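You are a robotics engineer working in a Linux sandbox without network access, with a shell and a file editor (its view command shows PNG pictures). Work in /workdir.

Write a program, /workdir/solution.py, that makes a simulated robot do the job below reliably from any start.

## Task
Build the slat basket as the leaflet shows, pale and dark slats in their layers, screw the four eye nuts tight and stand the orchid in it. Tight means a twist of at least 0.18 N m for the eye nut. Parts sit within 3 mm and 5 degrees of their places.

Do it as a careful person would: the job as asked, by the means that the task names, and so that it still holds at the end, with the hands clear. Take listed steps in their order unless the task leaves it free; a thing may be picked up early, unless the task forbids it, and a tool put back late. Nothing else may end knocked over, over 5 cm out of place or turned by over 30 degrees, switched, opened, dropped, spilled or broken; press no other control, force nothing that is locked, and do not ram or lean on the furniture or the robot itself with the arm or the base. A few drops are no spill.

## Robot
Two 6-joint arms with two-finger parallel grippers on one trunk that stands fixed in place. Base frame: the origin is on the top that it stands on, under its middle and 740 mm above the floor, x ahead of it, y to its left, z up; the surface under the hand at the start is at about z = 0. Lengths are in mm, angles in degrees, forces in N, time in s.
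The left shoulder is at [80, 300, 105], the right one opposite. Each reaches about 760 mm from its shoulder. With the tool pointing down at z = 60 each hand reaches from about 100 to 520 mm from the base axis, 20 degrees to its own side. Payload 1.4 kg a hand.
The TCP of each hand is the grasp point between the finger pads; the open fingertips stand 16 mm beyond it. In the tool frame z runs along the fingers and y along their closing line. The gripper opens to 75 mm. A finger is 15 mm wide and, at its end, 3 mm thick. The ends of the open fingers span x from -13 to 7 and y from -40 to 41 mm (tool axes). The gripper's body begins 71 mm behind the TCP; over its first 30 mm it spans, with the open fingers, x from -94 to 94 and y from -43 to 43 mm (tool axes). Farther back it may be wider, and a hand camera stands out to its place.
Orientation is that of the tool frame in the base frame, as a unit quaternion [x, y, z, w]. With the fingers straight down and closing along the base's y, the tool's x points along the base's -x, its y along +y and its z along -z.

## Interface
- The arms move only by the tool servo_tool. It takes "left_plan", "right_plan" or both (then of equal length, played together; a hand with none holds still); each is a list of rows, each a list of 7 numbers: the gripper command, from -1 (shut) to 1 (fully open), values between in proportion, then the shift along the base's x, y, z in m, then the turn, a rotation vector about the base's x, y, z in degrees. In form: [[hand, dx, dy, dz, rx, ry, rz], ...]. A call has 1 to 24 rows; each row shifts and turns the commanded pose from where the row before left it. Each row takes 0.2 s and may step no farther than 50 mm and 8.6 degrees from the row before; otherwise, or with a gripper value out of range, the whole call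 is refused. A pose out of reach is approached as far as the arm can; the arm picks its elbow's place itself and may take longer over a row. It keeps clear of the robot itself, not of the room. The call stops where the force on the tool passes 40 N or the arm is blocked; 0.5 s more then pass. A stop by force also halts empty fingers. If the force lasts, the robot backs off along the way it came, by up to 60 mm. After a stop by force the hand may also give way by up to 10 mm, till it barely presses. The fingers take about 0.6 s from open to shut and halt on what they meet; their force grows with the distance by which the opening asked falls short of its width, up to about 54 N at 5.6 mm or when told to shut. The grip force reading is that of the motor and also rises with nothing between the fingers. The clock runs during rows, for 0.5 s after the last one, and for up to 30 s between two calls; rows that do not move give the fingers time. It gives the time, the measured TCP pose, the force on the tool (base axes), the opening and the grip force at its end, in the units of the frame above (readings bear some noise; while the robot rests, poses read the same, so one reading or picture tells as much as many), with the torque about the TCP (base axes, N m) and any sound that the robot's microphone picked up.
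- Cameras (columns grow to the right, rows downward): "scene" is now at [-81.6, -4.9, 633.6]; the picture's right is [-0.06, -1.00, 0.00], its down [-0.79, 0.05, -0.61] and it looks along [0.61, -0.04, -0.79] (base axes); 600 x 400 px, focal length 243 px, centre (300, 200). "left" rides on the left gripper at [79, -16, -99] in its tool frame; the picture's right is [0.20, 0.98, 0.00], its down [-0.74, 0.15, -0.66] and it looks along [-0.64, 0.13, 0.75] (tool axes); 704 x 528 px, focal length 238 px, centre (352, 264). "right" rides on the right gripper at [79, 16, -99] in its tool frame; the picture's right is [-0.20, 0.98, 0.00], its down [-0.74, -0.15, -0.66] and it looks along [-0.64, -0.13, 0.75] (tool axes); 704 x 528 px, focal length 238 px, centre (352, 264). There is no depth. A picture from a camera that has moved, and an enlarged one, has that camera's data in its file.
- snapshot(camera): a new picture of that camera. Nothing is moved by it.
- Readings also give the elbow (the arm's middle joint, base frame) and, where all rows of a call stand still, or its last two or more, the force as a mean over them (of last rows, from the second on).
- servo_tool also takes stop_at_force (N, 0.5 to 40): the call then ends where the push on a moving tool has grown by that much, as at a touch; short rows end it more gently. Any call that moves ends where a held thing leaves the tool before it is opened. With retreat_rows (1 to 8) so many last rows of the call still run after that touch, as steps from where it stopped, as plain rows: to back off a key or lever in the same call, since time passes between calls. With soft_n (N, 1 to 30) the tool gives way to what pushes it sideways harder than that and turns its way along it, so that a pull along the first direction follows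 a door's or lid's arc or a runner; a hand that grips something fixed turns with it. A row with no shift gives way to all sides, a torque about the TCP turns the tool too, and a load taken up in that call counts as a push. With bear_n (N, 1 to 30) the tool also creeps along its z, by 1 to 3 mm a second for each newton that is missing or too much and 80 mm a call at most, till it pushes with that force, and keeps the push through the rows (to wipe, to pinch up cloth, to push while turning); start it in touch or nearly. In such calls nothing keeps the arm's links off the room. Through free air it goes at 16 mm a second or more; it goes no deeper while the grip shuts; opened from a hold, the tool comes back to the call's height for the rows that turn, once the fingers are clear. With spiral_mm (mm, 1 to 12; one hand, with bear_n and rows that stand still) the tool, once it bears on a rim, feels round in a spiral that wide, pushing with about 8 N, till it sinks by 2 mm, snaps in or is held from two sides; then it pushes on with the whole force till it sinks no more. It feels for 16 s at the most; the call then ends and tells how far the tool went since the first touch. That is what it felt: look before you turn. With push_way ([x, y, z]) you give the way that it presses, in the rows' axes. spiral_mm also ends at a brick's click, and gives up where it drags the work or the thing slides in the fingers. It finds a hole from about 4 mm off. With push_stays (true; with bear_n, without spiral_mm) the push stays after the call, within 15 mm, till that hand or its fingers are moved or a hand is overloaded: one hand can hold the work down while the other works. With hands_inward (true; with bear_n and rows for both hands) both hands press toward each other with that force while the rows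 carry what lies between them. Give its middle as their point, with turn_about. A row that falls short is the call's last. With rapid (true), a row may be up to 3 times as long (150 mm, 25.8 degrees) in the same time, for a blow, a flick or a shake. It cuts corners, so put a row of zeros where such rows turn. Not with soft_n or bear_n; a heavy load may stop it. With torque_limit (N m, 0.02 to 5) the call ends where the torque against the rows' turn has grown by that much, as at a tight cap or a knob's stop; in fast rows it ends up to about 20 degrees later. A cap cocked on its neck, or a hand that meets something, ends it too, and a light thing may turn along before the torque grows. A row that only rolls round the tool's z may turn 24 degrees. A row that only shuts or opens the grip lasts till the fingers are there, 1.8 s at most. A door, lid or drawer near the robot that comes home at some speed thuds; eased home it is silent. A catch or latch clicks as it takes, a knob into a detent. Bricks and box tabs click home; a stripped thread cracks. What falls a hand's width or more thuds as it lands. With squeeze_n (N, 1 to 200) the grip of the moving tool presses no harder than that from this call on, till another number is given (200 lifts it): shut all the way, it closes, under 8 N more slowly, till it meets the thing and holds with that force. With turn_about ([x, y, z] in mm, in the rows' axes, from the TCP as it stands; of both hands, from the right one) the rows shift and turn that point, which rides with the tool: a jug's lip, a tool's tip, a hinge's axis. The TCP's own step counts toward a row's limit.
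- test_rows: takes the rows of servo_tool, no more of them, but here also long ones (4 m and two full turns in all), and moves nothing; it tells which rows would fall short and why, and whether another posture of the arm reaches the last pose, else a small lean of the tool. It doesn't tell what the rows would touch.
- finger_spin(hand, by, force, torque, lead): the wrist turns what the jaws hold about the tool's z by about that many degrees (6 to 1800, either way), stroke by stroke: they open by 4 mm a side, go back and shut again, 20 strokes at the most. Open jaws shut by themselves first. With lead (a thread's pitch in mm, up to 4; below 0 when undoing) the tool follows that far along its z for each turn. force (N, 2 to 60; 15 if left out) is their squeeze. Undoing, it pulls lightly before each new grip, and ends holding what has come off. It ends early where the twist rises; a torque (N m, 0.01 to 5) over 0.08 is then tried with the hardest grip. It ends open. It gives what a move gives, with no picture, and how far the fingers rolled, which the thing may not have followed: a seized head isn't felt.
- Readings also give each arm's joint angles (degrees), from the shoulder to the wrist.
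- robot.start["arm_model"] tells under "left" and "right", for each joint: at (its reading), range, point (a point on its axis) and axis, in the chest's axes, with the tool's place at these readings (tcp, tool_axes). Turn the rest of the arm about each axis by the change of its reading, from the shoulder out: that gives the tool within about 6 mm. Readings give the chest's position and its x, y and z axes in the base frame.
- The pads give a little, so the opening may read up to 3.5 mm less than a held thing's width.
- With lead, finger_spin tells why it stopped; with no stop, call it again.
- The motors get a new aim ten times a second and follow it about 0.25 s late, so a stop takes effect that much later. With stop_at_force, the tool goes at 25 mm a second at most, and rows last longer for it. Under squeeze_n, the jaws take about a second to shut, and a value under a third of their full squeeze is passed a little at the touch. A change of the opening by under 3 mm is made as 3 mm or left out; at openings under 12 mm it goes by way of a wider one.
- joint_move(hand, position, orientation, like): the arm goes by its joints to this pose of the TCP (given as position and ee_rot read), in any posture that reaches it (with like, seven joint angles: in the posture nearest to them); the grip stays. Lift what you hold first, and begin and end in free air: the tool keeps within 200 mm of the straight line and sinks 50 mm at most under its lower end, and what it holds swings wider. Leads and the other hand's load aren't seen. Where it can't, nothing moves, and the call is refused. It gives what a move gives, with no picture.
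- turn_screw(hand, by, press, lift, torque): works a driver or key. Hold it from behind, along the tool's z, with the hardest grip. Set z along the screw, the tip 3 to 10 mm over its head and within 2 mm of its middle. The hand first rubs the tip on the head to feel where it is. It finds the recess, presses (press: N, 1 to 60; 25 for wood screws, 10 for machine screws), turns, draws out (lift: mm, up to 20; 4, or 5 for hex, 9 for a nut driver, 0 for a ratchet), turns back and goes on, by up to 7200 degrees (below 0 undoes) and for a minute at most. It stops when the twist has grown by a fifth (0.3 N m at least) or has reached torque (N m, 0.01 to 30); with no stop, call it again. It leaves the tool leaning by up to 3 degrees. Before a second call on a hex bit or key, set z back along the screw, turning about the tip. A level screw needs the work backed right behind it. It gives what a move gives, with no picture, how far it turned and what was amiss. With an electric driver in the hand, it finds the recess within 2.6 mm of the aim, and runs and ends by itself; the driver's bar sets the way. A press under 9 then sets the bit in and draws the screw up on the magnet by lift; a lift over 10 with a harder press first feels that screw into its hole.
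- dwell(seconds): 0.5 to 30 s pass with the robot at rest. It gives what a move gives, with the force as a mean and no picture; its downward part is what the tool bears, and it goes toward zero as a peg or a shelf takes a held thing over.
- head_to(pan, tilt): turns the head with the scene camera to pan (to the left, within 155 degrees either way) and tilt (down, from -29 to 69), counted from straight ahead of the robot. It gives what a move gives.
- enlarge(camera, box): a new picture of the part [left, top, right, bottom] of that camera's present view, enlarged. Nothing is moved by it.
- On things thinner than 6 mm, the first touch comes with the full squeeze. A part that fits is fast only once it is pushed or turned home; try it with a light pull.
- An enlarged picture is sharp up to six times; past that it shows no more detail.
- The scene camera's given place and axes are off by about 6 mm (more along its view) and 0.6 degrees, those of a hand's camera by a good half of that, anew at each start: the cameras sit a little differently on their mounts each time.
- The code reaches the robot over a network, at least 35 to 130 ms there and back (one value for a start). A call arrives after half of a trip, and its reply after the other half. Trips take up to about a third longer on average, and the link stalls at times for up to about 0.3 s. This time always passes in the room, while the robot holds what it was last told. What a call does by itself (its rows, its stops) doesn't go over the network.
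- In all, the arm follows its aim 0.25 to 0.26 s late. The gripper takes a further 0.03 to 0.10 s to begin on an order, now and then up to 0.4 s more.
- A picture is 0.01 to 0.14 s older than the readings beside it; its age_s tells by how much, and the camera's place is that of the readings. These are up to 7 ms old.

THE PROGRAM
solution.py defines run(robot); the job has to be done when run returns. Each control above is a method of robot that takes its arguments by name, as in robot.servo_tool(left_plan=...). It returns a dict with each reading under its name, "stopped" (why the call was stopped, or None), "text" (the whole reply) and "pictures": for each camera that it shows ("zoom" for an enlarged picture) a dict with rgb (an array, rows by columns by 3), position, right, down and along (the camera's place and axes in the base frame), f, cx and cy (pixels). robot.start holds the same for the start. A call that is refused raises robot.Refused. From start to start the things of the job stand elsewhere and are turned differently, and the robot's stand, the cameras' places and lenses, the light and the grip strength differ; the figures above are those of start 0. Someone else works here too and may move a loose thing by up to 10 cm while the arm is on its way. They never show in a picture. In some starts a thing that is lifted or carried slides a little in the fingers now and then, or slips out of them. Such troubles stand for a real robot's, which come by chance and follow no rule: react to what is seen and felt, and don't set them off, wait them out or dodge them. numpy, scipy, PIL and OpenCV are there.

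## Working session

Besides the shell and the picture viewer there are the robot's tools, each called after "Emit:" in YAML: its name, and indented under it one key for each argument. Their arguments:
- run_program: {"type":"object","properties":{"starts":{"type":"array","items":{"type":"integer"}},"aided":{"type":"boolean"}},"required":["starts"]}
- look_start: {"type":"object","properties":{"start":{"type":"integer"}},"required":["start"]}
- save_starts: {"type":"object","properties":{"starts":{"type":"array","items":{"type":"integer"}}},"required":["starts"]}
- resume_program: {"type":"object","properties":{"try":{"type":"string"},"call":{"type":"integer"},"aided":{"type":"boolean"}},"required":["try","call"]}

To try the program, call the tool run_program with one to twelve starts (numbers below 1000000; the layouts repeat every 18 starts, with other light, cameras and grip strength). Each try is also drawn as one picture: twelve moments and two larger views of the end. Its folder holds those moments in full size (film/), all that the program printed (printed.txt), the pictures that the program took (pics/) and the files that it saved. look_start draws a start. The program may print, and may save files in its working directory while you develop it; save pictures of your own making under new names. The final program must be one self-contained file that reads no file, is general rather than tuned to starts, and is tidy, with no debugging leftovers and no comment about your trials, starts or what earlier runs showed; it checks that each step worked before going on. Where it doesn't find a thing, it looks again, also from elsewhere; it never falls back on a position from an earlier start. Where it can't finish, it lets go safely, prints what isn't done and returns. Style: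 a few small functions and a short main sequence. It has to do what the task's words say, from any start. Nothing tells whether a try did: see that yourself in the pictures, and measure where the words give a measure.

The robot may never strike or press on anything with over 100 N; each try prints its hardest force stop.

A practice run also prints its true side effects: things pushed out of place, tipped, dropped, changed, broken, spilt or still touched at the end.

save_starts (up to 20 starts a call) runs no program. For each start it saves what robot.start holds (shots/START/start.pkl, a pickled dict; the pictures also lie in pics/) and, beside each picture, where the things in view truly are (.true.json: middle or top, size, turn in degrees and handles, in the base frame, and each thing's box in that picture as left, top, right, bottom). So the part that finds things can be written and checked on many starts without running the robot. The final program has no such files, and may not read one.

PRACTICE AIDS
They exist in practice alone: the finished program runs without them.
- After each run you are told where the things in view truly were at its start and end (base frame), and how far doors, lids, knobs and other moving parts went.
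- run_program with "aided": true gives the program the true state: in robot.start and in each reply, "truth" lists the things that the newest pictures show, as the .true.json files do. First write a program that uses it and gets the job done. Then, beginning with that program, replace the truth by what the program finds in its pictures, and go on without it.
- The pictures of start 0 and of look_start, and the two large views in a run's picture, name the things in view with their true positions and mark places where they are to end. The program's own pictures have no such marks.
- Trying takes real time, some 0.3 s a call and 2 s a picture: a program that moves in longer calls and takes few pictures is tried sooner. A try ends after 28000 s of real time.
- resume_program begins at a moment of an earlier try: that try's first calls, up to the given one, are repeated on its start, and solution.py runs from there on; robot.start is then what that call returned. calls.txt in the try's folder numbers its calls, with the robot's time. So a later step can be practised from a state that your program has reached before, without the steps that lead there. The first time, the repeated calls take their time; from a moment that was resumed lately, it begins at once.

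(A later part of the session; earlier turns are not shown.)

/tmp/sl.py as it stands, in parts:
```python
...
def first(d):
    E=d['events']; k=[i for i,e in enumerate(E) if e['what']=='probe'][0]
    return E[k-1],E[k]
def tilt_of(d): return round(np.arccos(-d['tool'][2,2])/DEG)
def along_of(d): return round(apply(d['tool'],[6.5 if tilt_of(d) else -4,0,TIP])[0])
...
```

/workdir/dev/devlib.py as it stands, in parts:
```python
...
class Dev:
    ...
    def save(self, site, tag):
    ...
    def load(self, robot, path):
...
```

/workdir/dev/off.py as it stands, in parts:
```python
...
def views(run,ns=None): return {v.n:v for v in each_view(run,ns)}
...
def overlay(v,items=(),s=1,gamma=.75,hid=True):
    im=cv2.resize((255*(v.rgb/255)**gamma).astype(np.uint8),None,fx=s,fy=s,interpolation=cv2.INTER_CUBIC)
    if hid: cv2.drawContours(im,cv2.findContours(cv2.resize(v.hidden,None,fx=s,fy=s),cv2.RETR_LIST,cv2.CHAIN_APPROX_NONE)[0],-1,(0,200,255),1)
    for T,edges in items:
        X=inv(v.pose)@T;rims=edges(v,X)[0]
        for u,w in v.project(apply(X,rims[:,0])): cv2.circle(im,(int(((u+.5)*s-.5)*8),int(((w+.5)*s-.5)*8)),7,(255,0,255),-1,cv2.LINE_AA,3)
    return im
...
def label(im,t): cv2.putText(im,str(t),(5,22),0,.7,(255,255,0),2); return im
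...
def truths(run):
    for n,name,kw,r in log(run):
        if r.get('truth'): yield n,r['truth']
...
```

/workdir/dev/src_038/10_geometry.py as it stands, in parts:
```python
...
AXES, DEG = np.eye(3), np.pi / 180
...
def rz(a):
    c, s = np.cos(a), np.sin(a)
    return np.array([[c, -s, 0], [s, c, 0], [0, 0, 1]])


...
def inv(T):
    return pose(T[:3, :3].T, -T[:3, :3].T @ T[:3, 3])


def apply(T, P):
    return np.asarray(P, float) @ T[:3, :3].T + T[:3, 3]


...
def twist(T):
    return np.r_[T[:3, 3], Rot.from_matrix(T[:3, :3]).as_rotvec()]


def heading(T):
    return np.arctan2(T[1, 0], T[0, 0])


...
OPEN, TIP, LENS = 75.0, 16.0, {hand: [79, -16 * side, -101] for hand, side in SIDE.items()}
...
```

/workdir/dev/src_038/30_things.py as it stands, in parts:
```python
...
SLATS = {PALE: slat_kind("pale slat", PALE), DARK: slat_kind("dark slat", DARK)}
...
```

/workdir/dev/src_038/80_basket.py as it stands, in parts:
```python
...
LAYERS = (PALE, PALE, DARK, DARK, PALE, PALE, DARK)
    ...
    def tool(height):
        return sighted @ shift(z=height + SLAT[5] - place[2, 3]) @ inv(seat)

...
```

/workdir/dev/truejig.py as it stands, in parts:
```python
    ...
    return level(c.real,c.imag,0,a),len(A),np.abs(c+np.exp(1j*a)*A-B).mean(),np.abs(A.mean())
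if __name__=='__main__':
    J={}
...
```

```bash
cd /workdir/dev; cat > /tmp/s2.py <<'E'
import sys; sys.path.insert(0,'/tmp'); from sl import *
print(D[0].keys(), [e['what'] for e in D[0]['events']], D[0]['events'][-1].keys(), [e for e in D[0]['events'] if e['what']=='probe'][0].keys())
rows=[]
for d in D:
    P=[e for e in d['events'] if e['what']=='probe']
    rows.append([tilt_of(d),along_of(d),d['nb'],d['hand']=='left',P[0]['lag']>5,len(P),int(d['run'][:3])])
r=np.array(rows,float)
for name,k in (('tilt',0),('along',1),('nb',2),('left',3),('run',6)):
    print(name,' '.join('%g: %d %.2f %.1f |'%(v,(m:=r[r[:,k]==v]).shape[0],m[:,4].mean(),m[:,5].mean()) for v in np.unique(r[:,k])))
for d in D:
    P=[e for e in d['events'] if e['what']=='probe']
    if len(P)>2: print(d['run'],d['nb'],d['hand'],'tilt',tilt_of(d),'along',along_of(d),'n',len(P),P[0]['n'],P[-1]['aside'],P[-1]['lag'])
E
python3 /tmp/s2.py
```

```text
dict_keys(['run', 'nb', 'hand', 'cost', 'tool', 'seat', 'jig', 'events', 'off']) ['held', 'held', 'sight', 'sight', 'probe', 'held'] dict_keys(['what', 'n', 'before', 'seat', 'share', 'pic', 'note', 'truth']) dict_keys(['what', 'n', 'aside', 'lag', 'miss'])
tilt 14: 2 0.50 1.5 | 20: 268 0.14 1.2 | 26: 74 0.09 1.3 | 32: 63 0.32 1.5 | 40: 92 0.32 2.1 |
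along -72: 5 0.40 1.8 | -58: 2 0.00 1.0 | -40: 34 0.15 1.7 | -20: 20 0.25 1.6 | 0: 355 0.17 1.3 | 20: 68 0.21 1.4 | 40: 13 0.54 2.7 | 58: 2 1.00 11.0 |
nb 0: 35 0.03 1.0 | 1: 35 0.03 1.0 | 2: 35 0.06 1.1 | 3: 35 0.03 1.0 | 4: 35 0.06 1.1 | 5: 39 0.23 1.5 | 6: 36 0.28 1.4 | 7: 41 0.32 1.4 | 8: 37 0.30 1.6 | 9: 34 0.32 1.6 | 10: 37 0.51 3.1 | 11: 38 0.11 1.2 | 12: 32 0.12 1.2 | 13: 30 0.20 1.8 |
left 0: 368 0.19 1.4 | 1: 131 0.19 1.5 |
run 36: 171 0.19 1.4 | 37: 173 0.22 1.4 | 38: 155 0.15 1.5 |
036_start51 9 left tilt 40 along 0 n 4 360 [-2.2  0. ] -0.1
036_start51 10 left tilt 40 along -20 n 4 400 [-2.2  0. ] -0.08
036_start52 7 right tilt 20 along 0 n 3 314 [2.2 0. ] 7.65
036_start52 11 left tilt 32 along 40 n 4 490 [-2.2  0. ] 6.15
036_start52 13 right tilt 20 along 20 n 3 556 [2.2 0. ] 2.17
036_start54 6 right tilt 32 along 0 n 4 310 [-2.2  0. ] 0.5
036_start54 9 left tilt 32 along 0 n 4 418 [-2.2  0. ] -0.48
036_start54 10 left tilt 40 along -40 n 4 463 [-2.2  0. ] 0.43
036_start62 6 right tilt 40 along 20 n 3 287 [2.2 0. ] -0.88
036_start62 7 right tilt 20 along 0 n 3 323 [2.2 0. ] -3.54
036_start62 12 right tilt 20 along 20 n 3 549 [2.2 0. ] 0.75
036_start64 6 right tilt 32 along 0 n 4 297 [-2.2  0. ] -0.26
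036_start64 7 right tilt 20 along 0 n 3 337 [2.2 0. ] -1.32
036_start65 6 right tilt 40 along 20 n 3 296 [2.2 0. ] 0.12
036_start65 12 right tilt 20 along 20 n 5 477 [0. 2.] 0.29
036_start65 13 right tilt 26 along 40 n 10 528 [-2.2 -2. ] 7.46
036_start66 10 left tilt 40 along -40 n 4 527 [-2.2  0. ] -0.09
036_start67 13 right tilt 20 along 20 n 3 584 [2.2 0. ] -0.12
037_start55 10 left tilt 40 along -20 n 4 640 [-2.2  0. ] -0.94
037_start56 2 left tilt 40 along -72 n 4 396 [-2.2  0. ] 6.7
037_start56 10 right tilt 40 along 58 n 4 890 [-2.2  0. ] 1.18
037_start57 6 right tilt 40 along 40 n 3 315 [2.2 0. ] 8.11
037_start68 8 right tilt 20 along 0 n 4 889 [-2.2  0. ] -0.72
037_start68 10 right tilt 40 along 0 n 9 983 [-2.2  2. ] -0.91
037_start71 7 right tilt 20 along 0 n 5 321 [0. 2.] 0.05
037_start72 5 right tilt 20 along 0 n 3 373 [2.2 0. ] 1.51
037_start72 5 right tilt 20 along 0 n 3 565 [2.2 0. ] 4.03
037_start83 8 right tilt 32 along 0 n 4 371 [-2.2  0. ] -0.59
037_start84 5 right tilt 20 along 0 n 6 307 [ 0. -2.] -0.44
037_start84 8 right tilt 20 along 0 n 9 438 [-2.2  2. ] 3.09
037_start84 10 right tilt 40 along 0 n 4 560 [-2.2  0. ] -0.54
038_start101 10 left tilt 40 along -40 n 18 416 [ 3.18 -3.18] 16.34
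038_start101 13 right tilt 26 along 20 n 8 663 [ 2.2 -2. ] -0.0
038_start102 5 right tilt 20 along 0 n 6 278 [ 0. -2.] 3.22
038_start74 9 left tilt 40 along 0 n 4 398 [-2.2  0. ] -0.54
038_start74 10 right tilt 40 along 58 n 18 456 [ 3.18 -3.18] 11.7
038_start75 10 right tilt 40 along 40 n 7 404 [2.2 2. ] 2.65
038_start76 11 left tilt 40 along -20 n 4 484 [-2.2  0. ] -0.03
038_start77 9 left tilt 32 along 0 n 4 385 [-2.2  0. ] 0.07
038_start78 8 right tilt 40 along 0 n 4 381 [-2.2  0. ] 0.73
038_start86 9 left tilt 32 along 0 n 4 374 [-2.2  0. ] 1.56
038_start86 10 right tilt 40 along 0 n 4 429 [-2.2  0. ] -0.73
038_start86 13 right tilt 26 along 0 n 3 520 [2.2 0. ] 0.33
```

```bash
cd /workdir/dev; cat > /tmp/s3.py <<'E'
import sys; sys.path.insert(0,'/tmp'); from sl import *
d=[d for d in D if d['run']=='038_start86' and d['nb']==10][0]
for e in d['events'][:6]:
    print(e['what'],e['n'],[(t['name'],np.round(t['centre']).tolist()) for t in (e.get('truth') or [])][:14])
TR=dict(truths('038_start86'))
n=d['events'][2]['n']
for k in range(n-2,n+4):
    t=TR.get(k); print(k,t and [(x['name'],np.round(x['centre'],1).tolist()) for x in (t['things'] if isinstance(t,dict) else t) if 'floor' in x['name'] or x['centre'][2]>110 or 'jig' in x['name']])
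print(TR[n])
E
python3 /tmp/s3.py | cut -c1-900
```

```text
held 422 [('pale slat', [380.0, -168.0, 30.0]), ('pale slat', [380.0, -43.0, 30.0]), ('pale slat', [442.0, -105.0, 44.0]), ('pale slat', [380.0, -168.0, 86.0]), ('dark slat', [317.0, -105.0, 72.0]), ('dark slat', [380.0, -44.0, 58.0]), ('dark slat', [380.0, -168.0, 58.0]), ('pale slat', [380.0, -43.0, 86.0]), ('pale slat', [189.0, -38.0, 41.0]), ('pale slat', [317.0, -104.0, 44.0]), ('pale slat', [507.0, 142.0, 7.0]), ('dark slat', [441.0, -106.0, 72.0]), ('basket orchid', [548.0, -388.0, 72.0]), ('eye nut', [482.0, 24.0, 7.0])]
held 424 [('pale slat', [380.0, -168.0, 30.0]), ('pale slat', [380.0, -43.0, 30.0]), ('pale slat', [442.0, -105.0, 44.0]), ('pale slat', [380.0, -168.0, 86.0]), ('dark slat', [317.0, -105.0, 72.0]), ('dark slat', [380.0, -44.0, 58.0]), ('dark slat', [380.0, -168.0, 58.0]), ('pale slat', [380.0, -43.0, 86.0]), ('pale slat', [438.0, -105.0, 153.0]), ('pale slat', [317.0, -104.0, 44.0]), ('pale slat', [507.0, 142.0, 7.0]), ('dark slat', [441.0, -106.0, 72.0]), ('basket orchid', [548.0, -388.0, 72.0]), ('eye nut', [482.0, 24.0, 7.0])]
sight 425 [('pale slat', [380.0, -168.0, 30.0]), ('pale slat', [380.0, -43.0, 30.0]), ('pale slat', [442.0, -105.0, 44.0]), ('pale slat', [380.0, -168.0, 86.0]), ('dark slat', [317.0, -105.0, 72.0]), ('dark slat', [380.0, -44.0, 58.0]), ('dark slat', [380.0, -168.0, 58.0]), ('pale slat', [380.0, -43.0, 86.0]), ('pale slat', [438.0, -105.0, 153.0]), ('pale slat', [317.0, -104.0, 44.0]), ('pale slat', [507.0, 142.0, 7.0]), ('dark slat', [441.0, -106.0, 72.0]), ('basket orchid', [548.0, -388.0, 72.0]), ('eye nut', [482.0, 24.0, 7.0])]
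sight 427 [('pale slat', [380.0, -168.0, 30.0]), ('pale slat', [380.0, -43.0, 30.0]), ('pale slat', [442.0, -105.0, 44.0]), ('pale slat', [380.0, -168.0, 86.0]), ('dark slat', [317.0, -105.0, 72.0]), ('dark slat', [380.0, -44.0, 58.0]), ('dark slat', [380.0, -168.0, 58.0]), ('pale slat', [380.0, -43.0, 86.0]), ('pale slat', [441.0, -102.0, 140.0]), ('pale slat', [317.0, -104.0, 44.0]), ('pale slat', [507.0, 142.0, 7.0]), ('dark slat', [441.0, -106.0, 72.0]), ('basket orchid', [548.0, -388.0, 72.0]), ('eye nut', [482.0, 24.0, 7.0])]
probe 429 []
held 430 [('pale slat', [380.0, -168.0, 30.0]), ('pale slat', [380.0, -43.0, 30.0]), ('pale slat', [442.0, -105.0, 44.0]), ('pale slat', [380.0, -168.0, 86.0]), ('dark slat', [317.0, -105.0, 72.0]), ('dark slat', [380.0, -44.0, 58.0]), ('dark slat', [380.0, -168.0, 58.0]), ('pale slat', [380.0, -43.0, 86.0]), ('pale slat', [442.0, -102.0, 136.0]), ('pale slat', [317.0, -104.0, 44.0]), ('pale slat', [507.0, 142.0, 7.0]), ('dark slat', [441.0, -106.0, 72.0]), ('basket orchid', [548.0, -388.0, 72.0]), ('eye nut', [482.0, 24.0, 7.0])]
423 [('pale slat', [438.0, -105.0, 153.0]), ('basket floor', [379.0, -105.0, 69.0]), ('basket leaflet', [654.0, -92.0, 133.0])]
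424 [('pale slat', [438.0, -105.0, 153.0]), ('basket floor', [379.0, -105.0, 69.0]), ('basket leaflet', [654.0, -92.0, 133.0])]
425 [('pale slat', [438.0, -105.0, 153.0]), ('basket floor', [379.0, -105.0, 69.0]), ('basket leaflet', [654.0, -92.0, 133.0])]
426 [('pale slat', [441.0, -102.0, 140.0]), ('basket floor', [379.0, -105.0, 69.0]), ('basket leaflet', [654.0, -92.0, 133.0])]
427 [('pale slat', [441.0, -102.0, 140.0]), ('basket floor', [379.0, -105.0, 69.0]), ('basket leaflet', [654.0, -92.0, 133.0])]
428 [('pale slat', [441.0, -102.0, 139.0]), ('basket floor', [379.0, -105.0, 69.0]), ('basket leaflet', [654.0, -92.0, 133.0])]
[{'name': 'pale slat', 'centre': [380.0, -168.0, 30.0], 'size': [160.0, 18.0, 14.0], 'yaw': 0.0, 'tilt': 0, 'foot_top_z': [23.0, 37.0]}, {'name': 'pale slat', 'centre': [380.0, -43.0, 30.0], 'size': [160.0, 18.0, 14.0], 'yaw': 0.0, 'tilt': 0, 'foot_top_z': [23.0, 37.0]}, {'name': 'pale slat', 'centre': [442.0, -105.0, 44.0], 'size': [160.0, 18.0, 14.0], 'yaw': 90.0, 'tilt': 0, 'foot_top_z': [37.0, 51.0]}, {'name': 'pale slat', 'centre': [380.0, -168.0, 86.0], 'size': [160.0, 18.0, 14.0], 'yaw': 0.0, 'tilt': 0, 'foot_top_z': [79.0, 93.0]}, {'name': 'dark slat', 'centre': [317.0, -105.0, 72.0], 'size': [160.0, 18.0, 14.0], 'yaw': 90.0, 'tilt': 0, 'foot_top_z': [65.0, 79.0]}, {'name': 'dark slat', 'centre': [380.0, -44.0, 58.0], 'size': [160.0, 18.0, 14.0], 'yaw': 0.0, 'tilt': 0, 'foot_top_z': [51.0, 65.0]}, {'name': 'dark slat', 'centre': [380.0, -168.0, 58.0], 'size': [160.0, 18.0, 14.0],
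```

```bash
cd /workdir/dev; cat > /tmp/s3.py <<'E'
import sys; sys.path.insert(0,'/tmp'); from sl import *
from collections import Counter
c=Counter()
for d in D:
    s,p=first(d)
    t=s.get('truth')
    c[d['run'],bool(t),bool(t) and any(x['name']=='basket floor' for x in t),bool(t) and any('slat' in x['name'] and x['centre'][2]>125 for x in t)]+=1
for k,v in sorted(c.items()): print(k,v)
print(s.keys())
E
python3 /tmp/s3.py | cut -c1-300 | head -70
```

```text
('036_start50', True, False, True) 14
('036_start51', True, False, True) 14
('036_start52', True, False, True) 15
('036_start53', True, False, True) 14
('036_start54', True, False, True) 14
('036_start61', True, False, True) 14
('036_start62', True, False, True) 14
('036_start63', True, False, True) 14
('036_start64', True, False, True) 14
('036_start65', True, False, True) 15
('036_start66', True, False, True) 14
('036_start67', True, False, True) 15
('037_start55', True, False, True) 13
('037_start55', True, True, True) 1
('037_start56', True, False, True) 11
('037_start57', True, False, True) 14
('037_start57', True, True, True) 2
('037_start58', True, False, True) 14
('037_start59', True, False, True) 14
('037_start60', True, False, True) 19
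('037_start60', True, True, True) 1
('037_start68', True, False, True) 17
('037_start68', True, True, True) 1
('037_start71', True, False, True) 14
('037_start72', True, False, True) 10
('037_start80', True, False, True) 15
('037_start83', True, False, True) 13
('037_start84', True, False, True) 14
('038_start101', True, False, True) 14
('038_start101', True, True, True) 1
('038_start102', True, False, True) 14
('038_start73', True, False, True) 14
('038_start74', True, False, True) 13
('038_start74', True, True, True) 1
('038_start75', True, False, True) 14
('038_start76', True, False, True) 14
('038_start77', True, False, True) 14
('038_start78', True, False, True) 14
('038_start86', True, False, True) 13
('038_start86', True, True, True) 1
('038_start89', True, False, True) 14
('038_start90', True, False, True) 14
dict_keys(['what', 'n', 'seat', 'B', 'share', 'corr', 'pic', 'note', 'truth'])
```

```bash
cd /workdir/dev; cat > /tmp/s4.py <<'E'
import sys; sys.path.insert(0,'/tmp'); from sl import *
runs=sorted({d['run'] for d in D})
for run in runs:
    TR={n:(t['things'] if isinstance(t,dict) else t) for n,t in truths(run)}
    F={n:[x for x in t if x['name']=='basket floor'][0] for n,t in TR.items() if any(x['name']=='basket floor' for x in t)}
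    ns=np.array(sorted(F))
    for d in D:
        if d['run']==run:
            for e in d['events']:
                if e['what']!='probe':
                    e['truth']=TR.get(e['n'],[])
                    if len(ns): k=ns[np.abs(ns-e['n']).argmin()]; e['floor']=F[k]; e['floor_dn']=k-e['n']
    print(run,len(TR),len(F),F[ns[len(ns)//2]] if len(ns) else None)
pickle.dump(D,open('/workdir/dev/slats.pkl','wb'))
E
time python3 /tmp/s4.py | cut -c1-220 | tail -12
```

```text
037_start84 1839 0 None
038_start101 1770 73 {'name': 'basket floor', 'centre': [378.0, -105.0, 69.0], 'size': [160.0, 142.0, 121.0], 'yaw': -91.0, 'tilt': 0, 'foot_top_z': [9.0, 130.0]}
038_start102 1209 0 None
038_start73 1148 129 {'name': 'basket floor', 'centre': [378.0, -105.0, 70.0], 'size': [160.0, 142.0, 121.0], 'yaw': -91.0, 'tilt': 0, 'foot_top_z': [9.0, 130.0]}
038_start74 935 159 {'name': 'basket floor', 'centre': [379.0, -155.0, 69.0], 'size': [160.0, 142.0, 121.0], 'yaw': -90.0, 'tilt': 0, 'foot_top_z': [9.0, 130.0]}
038_start75 1161 0 None
038_start76 1237 0 None
038_start77 1201 0 None
038_start78 1171 0 None
038_start86 1200 59 {'name': 'basket floor', 'centre': [379.0, -105.0, 69.0], 'size': [160.0, 142.0, 121.0], 'yaw': -90.0, 'tilt': 0, 'foot_top_z': [9.0, 130.0]}
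038_start89 1418 0 None
038_start90 1141 28 {'name': 'basket floor', 'centre': [379.0, -105.0, 69.0], 'size': [160.0, 142.0, 121.0], 'yaw': -90.0, 'tilt': 0, 'foot_top_z': [9.0, 130.0]}
real	0m11.399s
user	0m11.343s
sys	0m0.209s
```

```bash
cd /workdir/dev; cat > /tmp/sl.py <<'E'
import sys; sys.path.insert(0,'/workdir/dev'); import off; from off import *
import pickle
D=pickle.load(open('/workdir/dev/slats.pkl','rb'))
def true_basket(d,e):
    J=d['jig']; out=[]
    for t in e['truth']:
        if 'slat' in t['name'] and 25<t['centre'][2]<125:
            p=apply(inv(J),t['centre'])
            if np.abs(p[:2]).max()<75:
                k=np.abs(p[:2]).argmax(); a=round((t['yaw']-heading(J)/DEG)/90)*90; yaw=(t['yaw']-a)*DEG
                out.append(np.array(t['centre'][:2])-(rz(yaw)@(AXES[k]*np.sign(p[k])*62))[:2])
    return np.mean(out,0) if len(out)>2 else None
def true_rel(d,e):
    "true slat centre relative to the basket's middle, base axes"
    F=true_basket(d,e); S=[t for t in e['truth'] if 'slat' in t['name'] and t['centre'][2]>125]
    if F is None or not S: return None
    return np.subtract(max(S,key=lambda t:t['centre'][2])['centre'],[*F,0])
def error(d,e,B,seat):
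    "true minus perceived, along (forward), across (left), up"
    t=true_rel(d,e)
    if t is None: return None
    S=e['note']['tool']@seat; p=(inv(B)@S)[:3,3]; Rb=rz(heading(B))
    return rz(heading(S)).T@(t-Rb@p)
def first(d):
    E=d['events']; k=[i for i,e in enumerate(E) if e['what']=='probe'][0]
    return E[k-1],E[k]
def tilt_of(d): return round(np.arccos(-d['tool'][2,2])/DEG)
def along_of(d): return round(apply(d['tool'],[6.5 if tilt_of(d) else -4,0,TIP])[0])
def table(r):
    print(len(r),'fail',r[:,4].mean(),r[:,5:8].mean(0),r[:,5:8].std(0))
    for name,k in (('tilt',0),('along',1),('nb',2),('left',3),('fail',4)):
        for v in np.unique(r[:,k]):
            m=r[r[:,k]==v]; print(name,v,len(m),'fail %.2f'%m[:,4].mean(),m[:,5:8].mean(0),m[:,5:8].std(0))
if __name__=='__main__':
    rows=[]
    for d in D:
        s,p=first(d); e=error(d,s,s['B'],s['seat'])
        if e is not None: rows.append([tilt_of(d),along_of(d),d['nb'],d['hand']=='left',p['lag']>5,*e,*p['miss'][:2]])
    table(np.array(rows,float))
E
python3 /tmp/sl.py
```

```text
388 fail 0.22938144329896906 [-0.17  0.17  1.16] [1.99 1.39 1.66]
tilt 14.0 2 fail 0.50 [-0.26 -1.13  1.31] [2.04 0.63 1.14]
tilt 20.0 202 fail 0.18 [-0.58  0.19  1.31] [1.56 1.28 1.78]
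tilt 26.0 64 fail 0.08 [-0.55 -0.2   1.58] [1.79 1.25 1.24]
tilt 32.0 54 fail 0.37 [0.23 0.16 0.72] [2.53 1.43 1.67]
tilt 40.0 66 fail 0.41 [1.1  0.51 0.65] [2.23 1.66 1.46]
along -72.0 3 fail 0.33 [ 1.5  -0.41  0.57] [1.81 0.69 0.48]
along -58.0 1 fail 0.00 [ 0.64 -0.46 -0.23] [0. 0. 0.]
along -40.0 19 fail 0.26 [ 0.95 -0.05  0.39] [1.88 0.82 0.98]
along -20.0 20 fail 0.25 [0.9  0.15 0.54] [1.47 0.86 1.02]
along 0.0 280 fail 0.20 [-0.3   0.07  1.24] [1.9  1.3  1.66]
along 20.0 50 fail 0.26 [-0.42  0.85  1.05] [1.56 1.63 1.62]
along 40.0 13 fail 0.54 [-1.1  -0.45  2.24] [2.79 1.44 2.57]
along 58.0 2 fail 1.00 [5.21 5.19 1.08] [4.93 0.16 1.67]
nb 3.0 33 fail 0.00 [-0.61 -0.4   2.11] [0.76 0.91 0.68]
nb 4.0 35 fail 0.06 [-0.13 -0.64  0.71] [0.71 0.54 0.84]
nb 5.0 39 fail 0.23 [-1.36  1.72  1.76] [1.6  1.07 1.59]
nb 6.0 36 fail 0.28 [-0.69  0.5   0.95] [2.82 1.29 1.94]
nb 7.0 41 fail 0.32 [-1.27 -0.42  2.86] [2.05 0.81 1.96]
nb 8.0 37 fail 0.30 [ 0.96 -0.4   0.16] [1.13 1.3  0.98]
nb 9.0 34 fail 0.32 [0.72 0.87 0.67] [1.54 1.57 1.78]
nb 10.0 35 fail 0.54 [1.88 0.02 0.11] [2.22 1.74 0.89]
nb 11.0 37 fail 0.11 [ 0.54 -0.4   0.72] [1.26 1.28 0.87]
nb 12.0 31 fail 0.13 [-0.22 -0.1   0.51] [1.09 0.78 0.92]
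nb 13.0 30 fail 0.20 [-1.73  1.21  2.  ] [1.93 0.89 2.03]
left 0.0 281 fail 0.24 [-0.42  0.26  1.2 ] [2.07 1.39 1.76]
left 1.0 107 fail 0.21 [ 0.47 -0.05  1.05] [1.59 1.36 1.38]
fail 0.0 299 fail 0.00 [-0.12  0.1   0.98] [1.05 1.22 1.01]
fail 1.0 89 fail 1.00 [-0.36  0.39  1.75] [3.67 1.81 2.87]
```

```bash
cd /workdir/dev; cat > /tmp/s5.py <<'E'
import sys; sys.path.insert(0,'/tmp'); from sl import *
k=0
for i,d in enumerate(D):
    s,p=first(d); e=error(d,s,s['B'],s['seat'])
    if e is not None and np.linalg.norm(e[:2])>3.6:
        H=[x for x in d['events'] if x['what']=='held']
        S=s['note']['tool']@s['seat']
        e0=error(d,s,d['jig'],s['seat']); e1=error(d,s,s['B'],inv(d['tool']))
        print(i,d['run'][2:],d['nb'],d['hand'][0],tilt_of(d),along_of(d),'e',e.round(1),'cal',e0.round(1),'nom',e1.round(1),'sh',np.round(s['share'],2),'held',[round(h['share'],2) for h in H[:2]],(twist(d['tool']@s['seat'])/[1,1,1,DEG,DEG,DEG])[[0,2,4]].round(1))
E
python3 /tmp/s5.py
```

```text
23 6_start51 9 l 40 0 e [ 4.1  1.5 -0.1] cal [ 1.9  1.5 -0. ] nom [3.8 1.  2. ] sh 0.57 held [0.77, 0.76] [-0.3  2.2  0.2]
35 6_start52 7 r 20 0 e [-5.2  0.   4.6] cal [-2.7  2.8  3.9] nom [ 0.4 -1.   2.4] sh 0.84 held [0.75, 0.68] [ 5.7 -1.7 -4.4]
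42 6_start52 13 r 20 20 e [-4.3  3.2  7.4] cal [-5.7  3.6  6.8] nom [0.3 1.  1.9] sh 0.83 held [0.81, 0.78] [ 5.1 -5.1 -3.9]
67 6_start54 10 l 40 -40 e [ 4.8  0.3 -0. ] cal [ 3.8 -3.  -0. ] nom [ 1.3  0.  -0. ] sh 0.76 held [0.85, 0.78] [-3.4  0.   0.5]
92 6_start62 7 r 20 0 e [-6.1  0.7  5.8] cal [-4.   2.9  4.5] nom [-3.5 -0.4  3. ] sh 0.82 held [0.75, 0.83] [ 2.7 -2.7 -2.1]
97 6_start62 12 r 20 20 e [-3.7 -0.8  1.6] cal [-0.7 -0.7  0.2] nom [-4.5 -0.4  2.7] sh 0.74 held [0.99, 1.0] [-0.8  1.1  0.5]
105 6_start63 6 r 32 0 e [-14.7   1.    4.9] cal [-14.1   3.9   4.6] nom [ 1.3 -1.4  0.3] sh 0.89 held [0.77, 0.72] [16.  -4.2 -0.3]
132 6_start65 5 r 20 0 e [-3.4  1.5  5.4] cal [-5.   0.   5.1] nom [1.5 0.5 2.3] sh 0.78 held [0.78, 0.74] [ 5.2 -2.8 -3.1]
140 6_start65 13 r 26 40 e [-8.2  2.1  5.6] cal [-10.1   0.9   5.8] nom [-2.1  0.3  4.7] sh 0.75 held [0.88, 0.72] [ 6.1 -0.7 -0. ]
152 6_start66 10 l 40 -40 e [ 4.7  0.4 -0.7] cal [ 3.2 -2.5 -0.1] nom [ 2.5  0.1 -0.3] sh 0.71 held [0.83, 0.88] [-2.2  0.5  0.8]
163 6_start67 7 r 20 0 e [-3.8  0.1  5.7] cal [-3.1  2.   5.9] nom [ 1.3 -1.7  0.8] sh 0.79 held [0.75, 0.75] [ 5.3 -4.6 -2.8]
170 6_start67 13 r 20 20 e [-3.2  3.3  6.4] cal [-3.5  4.1  6.1] nom [ 1.7  1.2 -0.2] sh 0.82 held [0.82, 0.73] [ 5.3 -6.3 -2.8]
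176 7_start55 5 r 20 0 e [-6.   2.9  4.6] cal [-6.7  2.1  4.1] nom [-1.2  1.9  1. ] sh 0.82 held [0.81, 0.82] [ 5.1 -3.2 -3.5]
177 7_start55 6 r 32 0 e [-5.7  0.4  3.4] cal [-3.7  4.9  4.3] nom [-0.1 -1.2 -0.7] sh 0.92 held [0.73, 0.77] [ 5.7 -3.8 -1.2]
193 7_start56 8 r 20 0 e [-2.6  4.3 -0.1] cal [-3.4  5.4  0.7] nom [-3.1  4.6 -0.6] sh 0.58 held [0.94, 0.96] [-0.5 -0.5  0.6]
194 7_start56 9 l 40 20 e [-2.7  6.4  0.9] cal [-2.7  6.4  0.9] nom [-2.7  6.4  1.3] sh 0.44 held [0.81, 0.78] [-0.   0.4  0.1]
195 7_start56 10 r 40 58 e [10.1  5.4 -0.6] cal [10.1  5.4 -0.6] nom [10.4  5.9 -1. ] sh 0.34 held [0.94, 0.89] [ 0.3 -0.4 -0.2]
202 7_start57 6 r 40 40 e [-3.3  1.6  6.7] cal [-0.6  3.   3.7] nom [1.8 0.2 4.9] sh 0.87 held [0.76, 0.79] [ 5.1 -1.8 -0.8]
234 7_start59 8 r 20 0 e [ 1.6 -5.3  2.4] cal [ 1.5 -0.7 -0.7] nom [ 1.  -5.2  3.7] sh 0.78 held [0.92, 0.96] [-0.5  1.3  0.4]
235 7_start59 9 l 32 0 e [ 1.9 -4.  10.2] cal [0.5 0.5 0. ] nom [ 2.1 -4.2 11.5] sh 0.64 held [0.85, 0.86] [0.2 1.3 0. ]
267 7_start68 7 r 20 0 e [-4.5  0.6  7.7] cal [-3.4  4.7  5.8] nom [ 0.7 -1.2  2.8] sh 0.84 held [0.76, 0.76] [ 5.5 -4.6 -2.8]
268 7_start68 7 r 20 0 e [-5.7 -0.2  6.5] cal [-4.5  3.7  4.2] nom [-0.2 -1.1  1.9] sh 0.83 held [0.75, 0.74] [ 5.9 -4.1 -5.1]
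269 7_start68 7 r 20 0 e [-3.7  0.   6.4] cal [-2.8  3.9  4.5] nom [ 0.9 -1.2  4.4] sh 0.84 held [0.75, 0.73] [ 4.7 -1.8 -2.3]
270 7_start68 7 r 20 0 e [-6.5 -0.2  8.9] cal [-5.7  3.9  6.8] nom [ 0.6 -2.   3.8] sh 0.85 held [0.74, 0.69] [ 7.4 -4.5 -3.5]
274 7_start68 10 r 40 0 e [ 4.1 -0.2 -2. ] cal [3.  2.8 0.2] nom [ 1.9  0.3 -0.6] sh 0.67 held [0.79, 0.75] [-2.3  1.4  0.2]
308 7_start80 6 r 40 20 e [0.3 3.6 1.1] cal [1.3 4.  1.5] nom [3.  3.2 0.8] sh 0.88 held [0.62, 0.72] [ 2.6 -0.3  0.1]
309 7_start80 7 r 20 0 e [-4.8  0.1  4.9] cal [-3.2  3.6  3.6] nom [-1.  -1.   3.7] sh 0.85 held [0.73, 0.73] [ 3.9 -0.9 -3.4]
335 7_start84 5 r 20 0 e [-6.4  4.1  5. ] cal [-7.   1.7  3.8] nom [-2.2  3.1  1.4] sh 0.73 held [0.8, 0.74] [ 4.5 -3.2 -3.7]
340 7_start84 10 r 40 0 e [ 4.6  0.  -0.5] cal [3.6 2.2 0.8] nom [2.4 0.3 1.9] sh 0.81 held [0.82, 0.85] [-2.3  2.4 -0. ]
357 8_start101 12 r 26 40 e [-3.3  1.4  0.5] cal [-2.3  1.4 -0.4] nom [-6.7  1.3  4.1] sh 0.63 held [0.97, 0.94] [-3.3  3.6  0.6]
358 8_start101 13 r 26 20 e [-4.2  2.1  1.5] cal [-2.4  1.2  1. ] nom [-3.4  2.1  0.7] sh 0.67 held [0.85, 0.84] [ 0.8 -0.7 -0.5]
364 8_start102 5 r 20 0 e [-4.5  4.9  5.1] cal [-6.   2.   4.4] nom [0.  3.7 1.4] sh 0.76 held [0.76, 0.74] [ 4.9 -3.3 -3.8]
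396 8_start74 9 l 40 0 e [3.2 2.5 0.5] cal [ 0.9  1.8 -0.1] nom [1.1 2.1 2.5] sh 0.71 held [0.65, 0.72] [-2.1  2.1  0.6]
397 8_start74 10 r 40 58 e [0.3 5.  2.7] cal [ 5.1  3.1 -1.2] nom [-0.1  5.5  2.1] sh 0.51 held [0.94, 0.93] [-0.3 -0.6 -0.2]
398 8_start74 10 l 40 -72 e [4.  0.3 0.2] cal [ 3.7 -4.2  0. ] nom [ 1.4  0.2 -0.7] sh 0.82 held [0.99, 0.88] [-2.6 -0.8  0.9]
470 8_start86 13 r 26 0 e [-6.9  1.7  6.1] cal [-8.3  1.8  6.8] nom [-1.3  0.1  2.2] sh 0.78 held [0.75, 0.69] [ 5.8 -3.6 -2.8]
490 8_start90 5 r 20 0 e [-4.1  2.   5.8] cal [-5.6  2.6  4.8] nom [0.  0.8 1.5] sh 0.82 held [0.83, 0.91] [ 4.3 -4.2 -2. ]
```

```bash
cd /workdir/dev; cat > /tmp/s6.py <<'E'
import sys; sys.path.insert(0,'/tmp'); from sl import *
def view_of(d,e):
    return views(d['run'],[e['n']])[e['n']]
if __name__=='__main__':
    ims=[]
    for i in (35,105,67,274):
        d=D[i]; H=[x for x in d['events'] if x['what']=='held'][:2]
        V=views(d['run'],[h['n'] for h in H])
        for h in H:
            v=V[h['n']]; kind=SLATS[LAYERS[d['nb']//2]]
            print(i,h['n'],(twist(d['tool']@h['seat'])/[1,1,1,DEG,DEG,DEG]).round(1),h['share'])
            im=overlay(v,[(v.tool@h['seat'],kind.close_edges)]); ims.append(label(cv2.resize(im,(704,528)),f'{i}@{h["n"]}'))
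    Image.fromarray(np.vstack([np.hstack(ims[k:k+2]) for k in range(0,8,2)])).resize((1200,1800)).save('/tmp/o.png')
E
python3 /tmp/s6.py
```

```text
35 306 [ 0.9 -0.1  0.8 -0.3 -0.1  0.1] 0.75
35 309 [ 5.7 -1.  -1.7 -0.9 -4.4  1.2] 0.68
105 282 [ 6.  -1.6 -2.8 -0.7 -1.2  0.9] 0.77
105 285 [16.  -2.3 -4.2 -0.9 -0.3  0.4] 0.72
67 454 [-1.4 -0.2 -0.1 -0.   0.3  0.2] 0.85
67 457 [-3.4 -0.3  0.  -0.3  0.5  0.2] 0.78
274 972 [-2.4  0.5  1.4  0.1  0.2 -0.3] 0.79
274 974 [-2.3  0.5  1.4 -0.1  0.2 -0.3] 0.75
```

View /tmp/o.png

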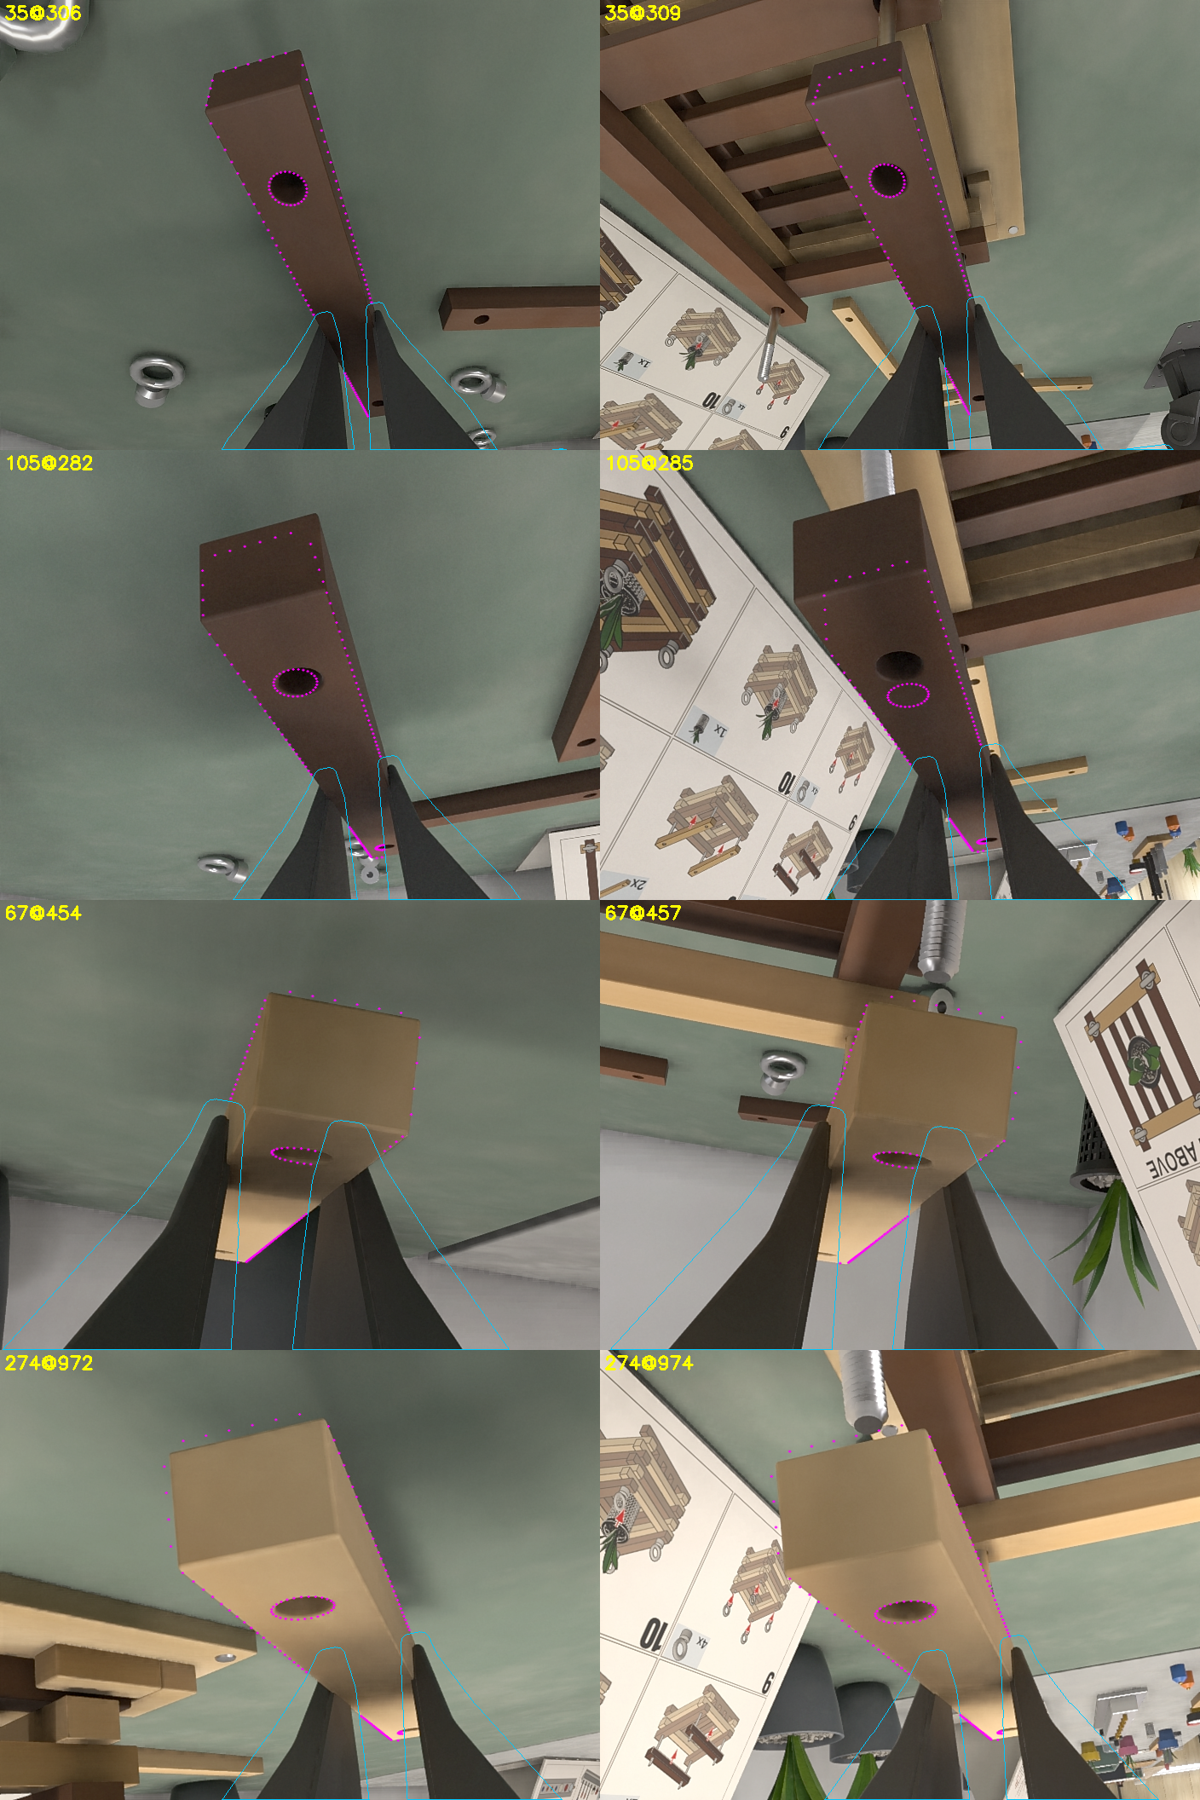

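```bash
cd /workdir/dev; cat > /tmp/mkheld.py <<'E'
import sys; sys.path.insert(0,'/tmp'); from sl import *
import data, inspect
print(inspect.getsource(data))
print(D[35]['events'][0]['pic'], D[35]['events'][0]['note'].keys(), D[35]['off'])
E
python3 /tmp/mkheld.py; nproc; free -g; df -h /workdir /tmp
```

```text
import pickle,glob,os,numpy as np
from PIL import Image
np.set_printoptions(precision=2,suppress=True,linewidth=200)
def log(run):
    out=[]
    with open(f'/workdir/runs/{run}/log.pkl','rb') as f:
        while True:
            try: out.append(pickle.load(f))
            except Exception: break
    return out
def pics(run):
    "yield (n, camera, picture dict, last readings)"
    last=None
    fs=sorted(glob.glob(f'/workdir/runs/{run}/pics/*.png'),key=lambda f:int(os.path.basename(f).split('_')[0]))
    byc={c:[f for f in fs if f.endswith(c+'.png')] for c in ('left','right','scene','zoom')}
    for n,name,kw,r in log(run):
        if 'left_position' in r: last=r
        for c,p in r.get('pictures',{}).items():
            f=byc[c].pop(0) if byc[c] else ''
            if os.path.exists(f):
                p=dict(p);p['file']=f
                yield n,kw.get('camera',c),c=='zoom',p,last
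def rgb(p):
    p['rgb']=np.array(Image.open(p['file']).convert('RGB'));return p

{'position': array([ 288.3, -432. ,  123.2]), 'right': array([0.14, 0.99, 0.05]), 'down': array([ 0.53, -0.12,  0.84]), 'along': array([ 0.84, -0.09, -0.54]), 'f': 432.6, 'cx': 426.4, 'cy': 428.2, 'age_s': 0.03, 'file': '/workdir/runs/036_start52/pics/350_zoom.png'} dict_keys(['hand', 'pose', 'tool', 'tint', 'width', 'margin']) [-0.28 -0.59  1.36]
2
               total        used        free      shared  buff/cache   available
Mem:               3           0           2           0           0           3
Swap:              0           0           0
Filesystem      Size  Used Avail Use% Mounted on
/dev/vda        252G   12G   70G  15% /
/dev/vda        252G   12G   70G  15% /
```

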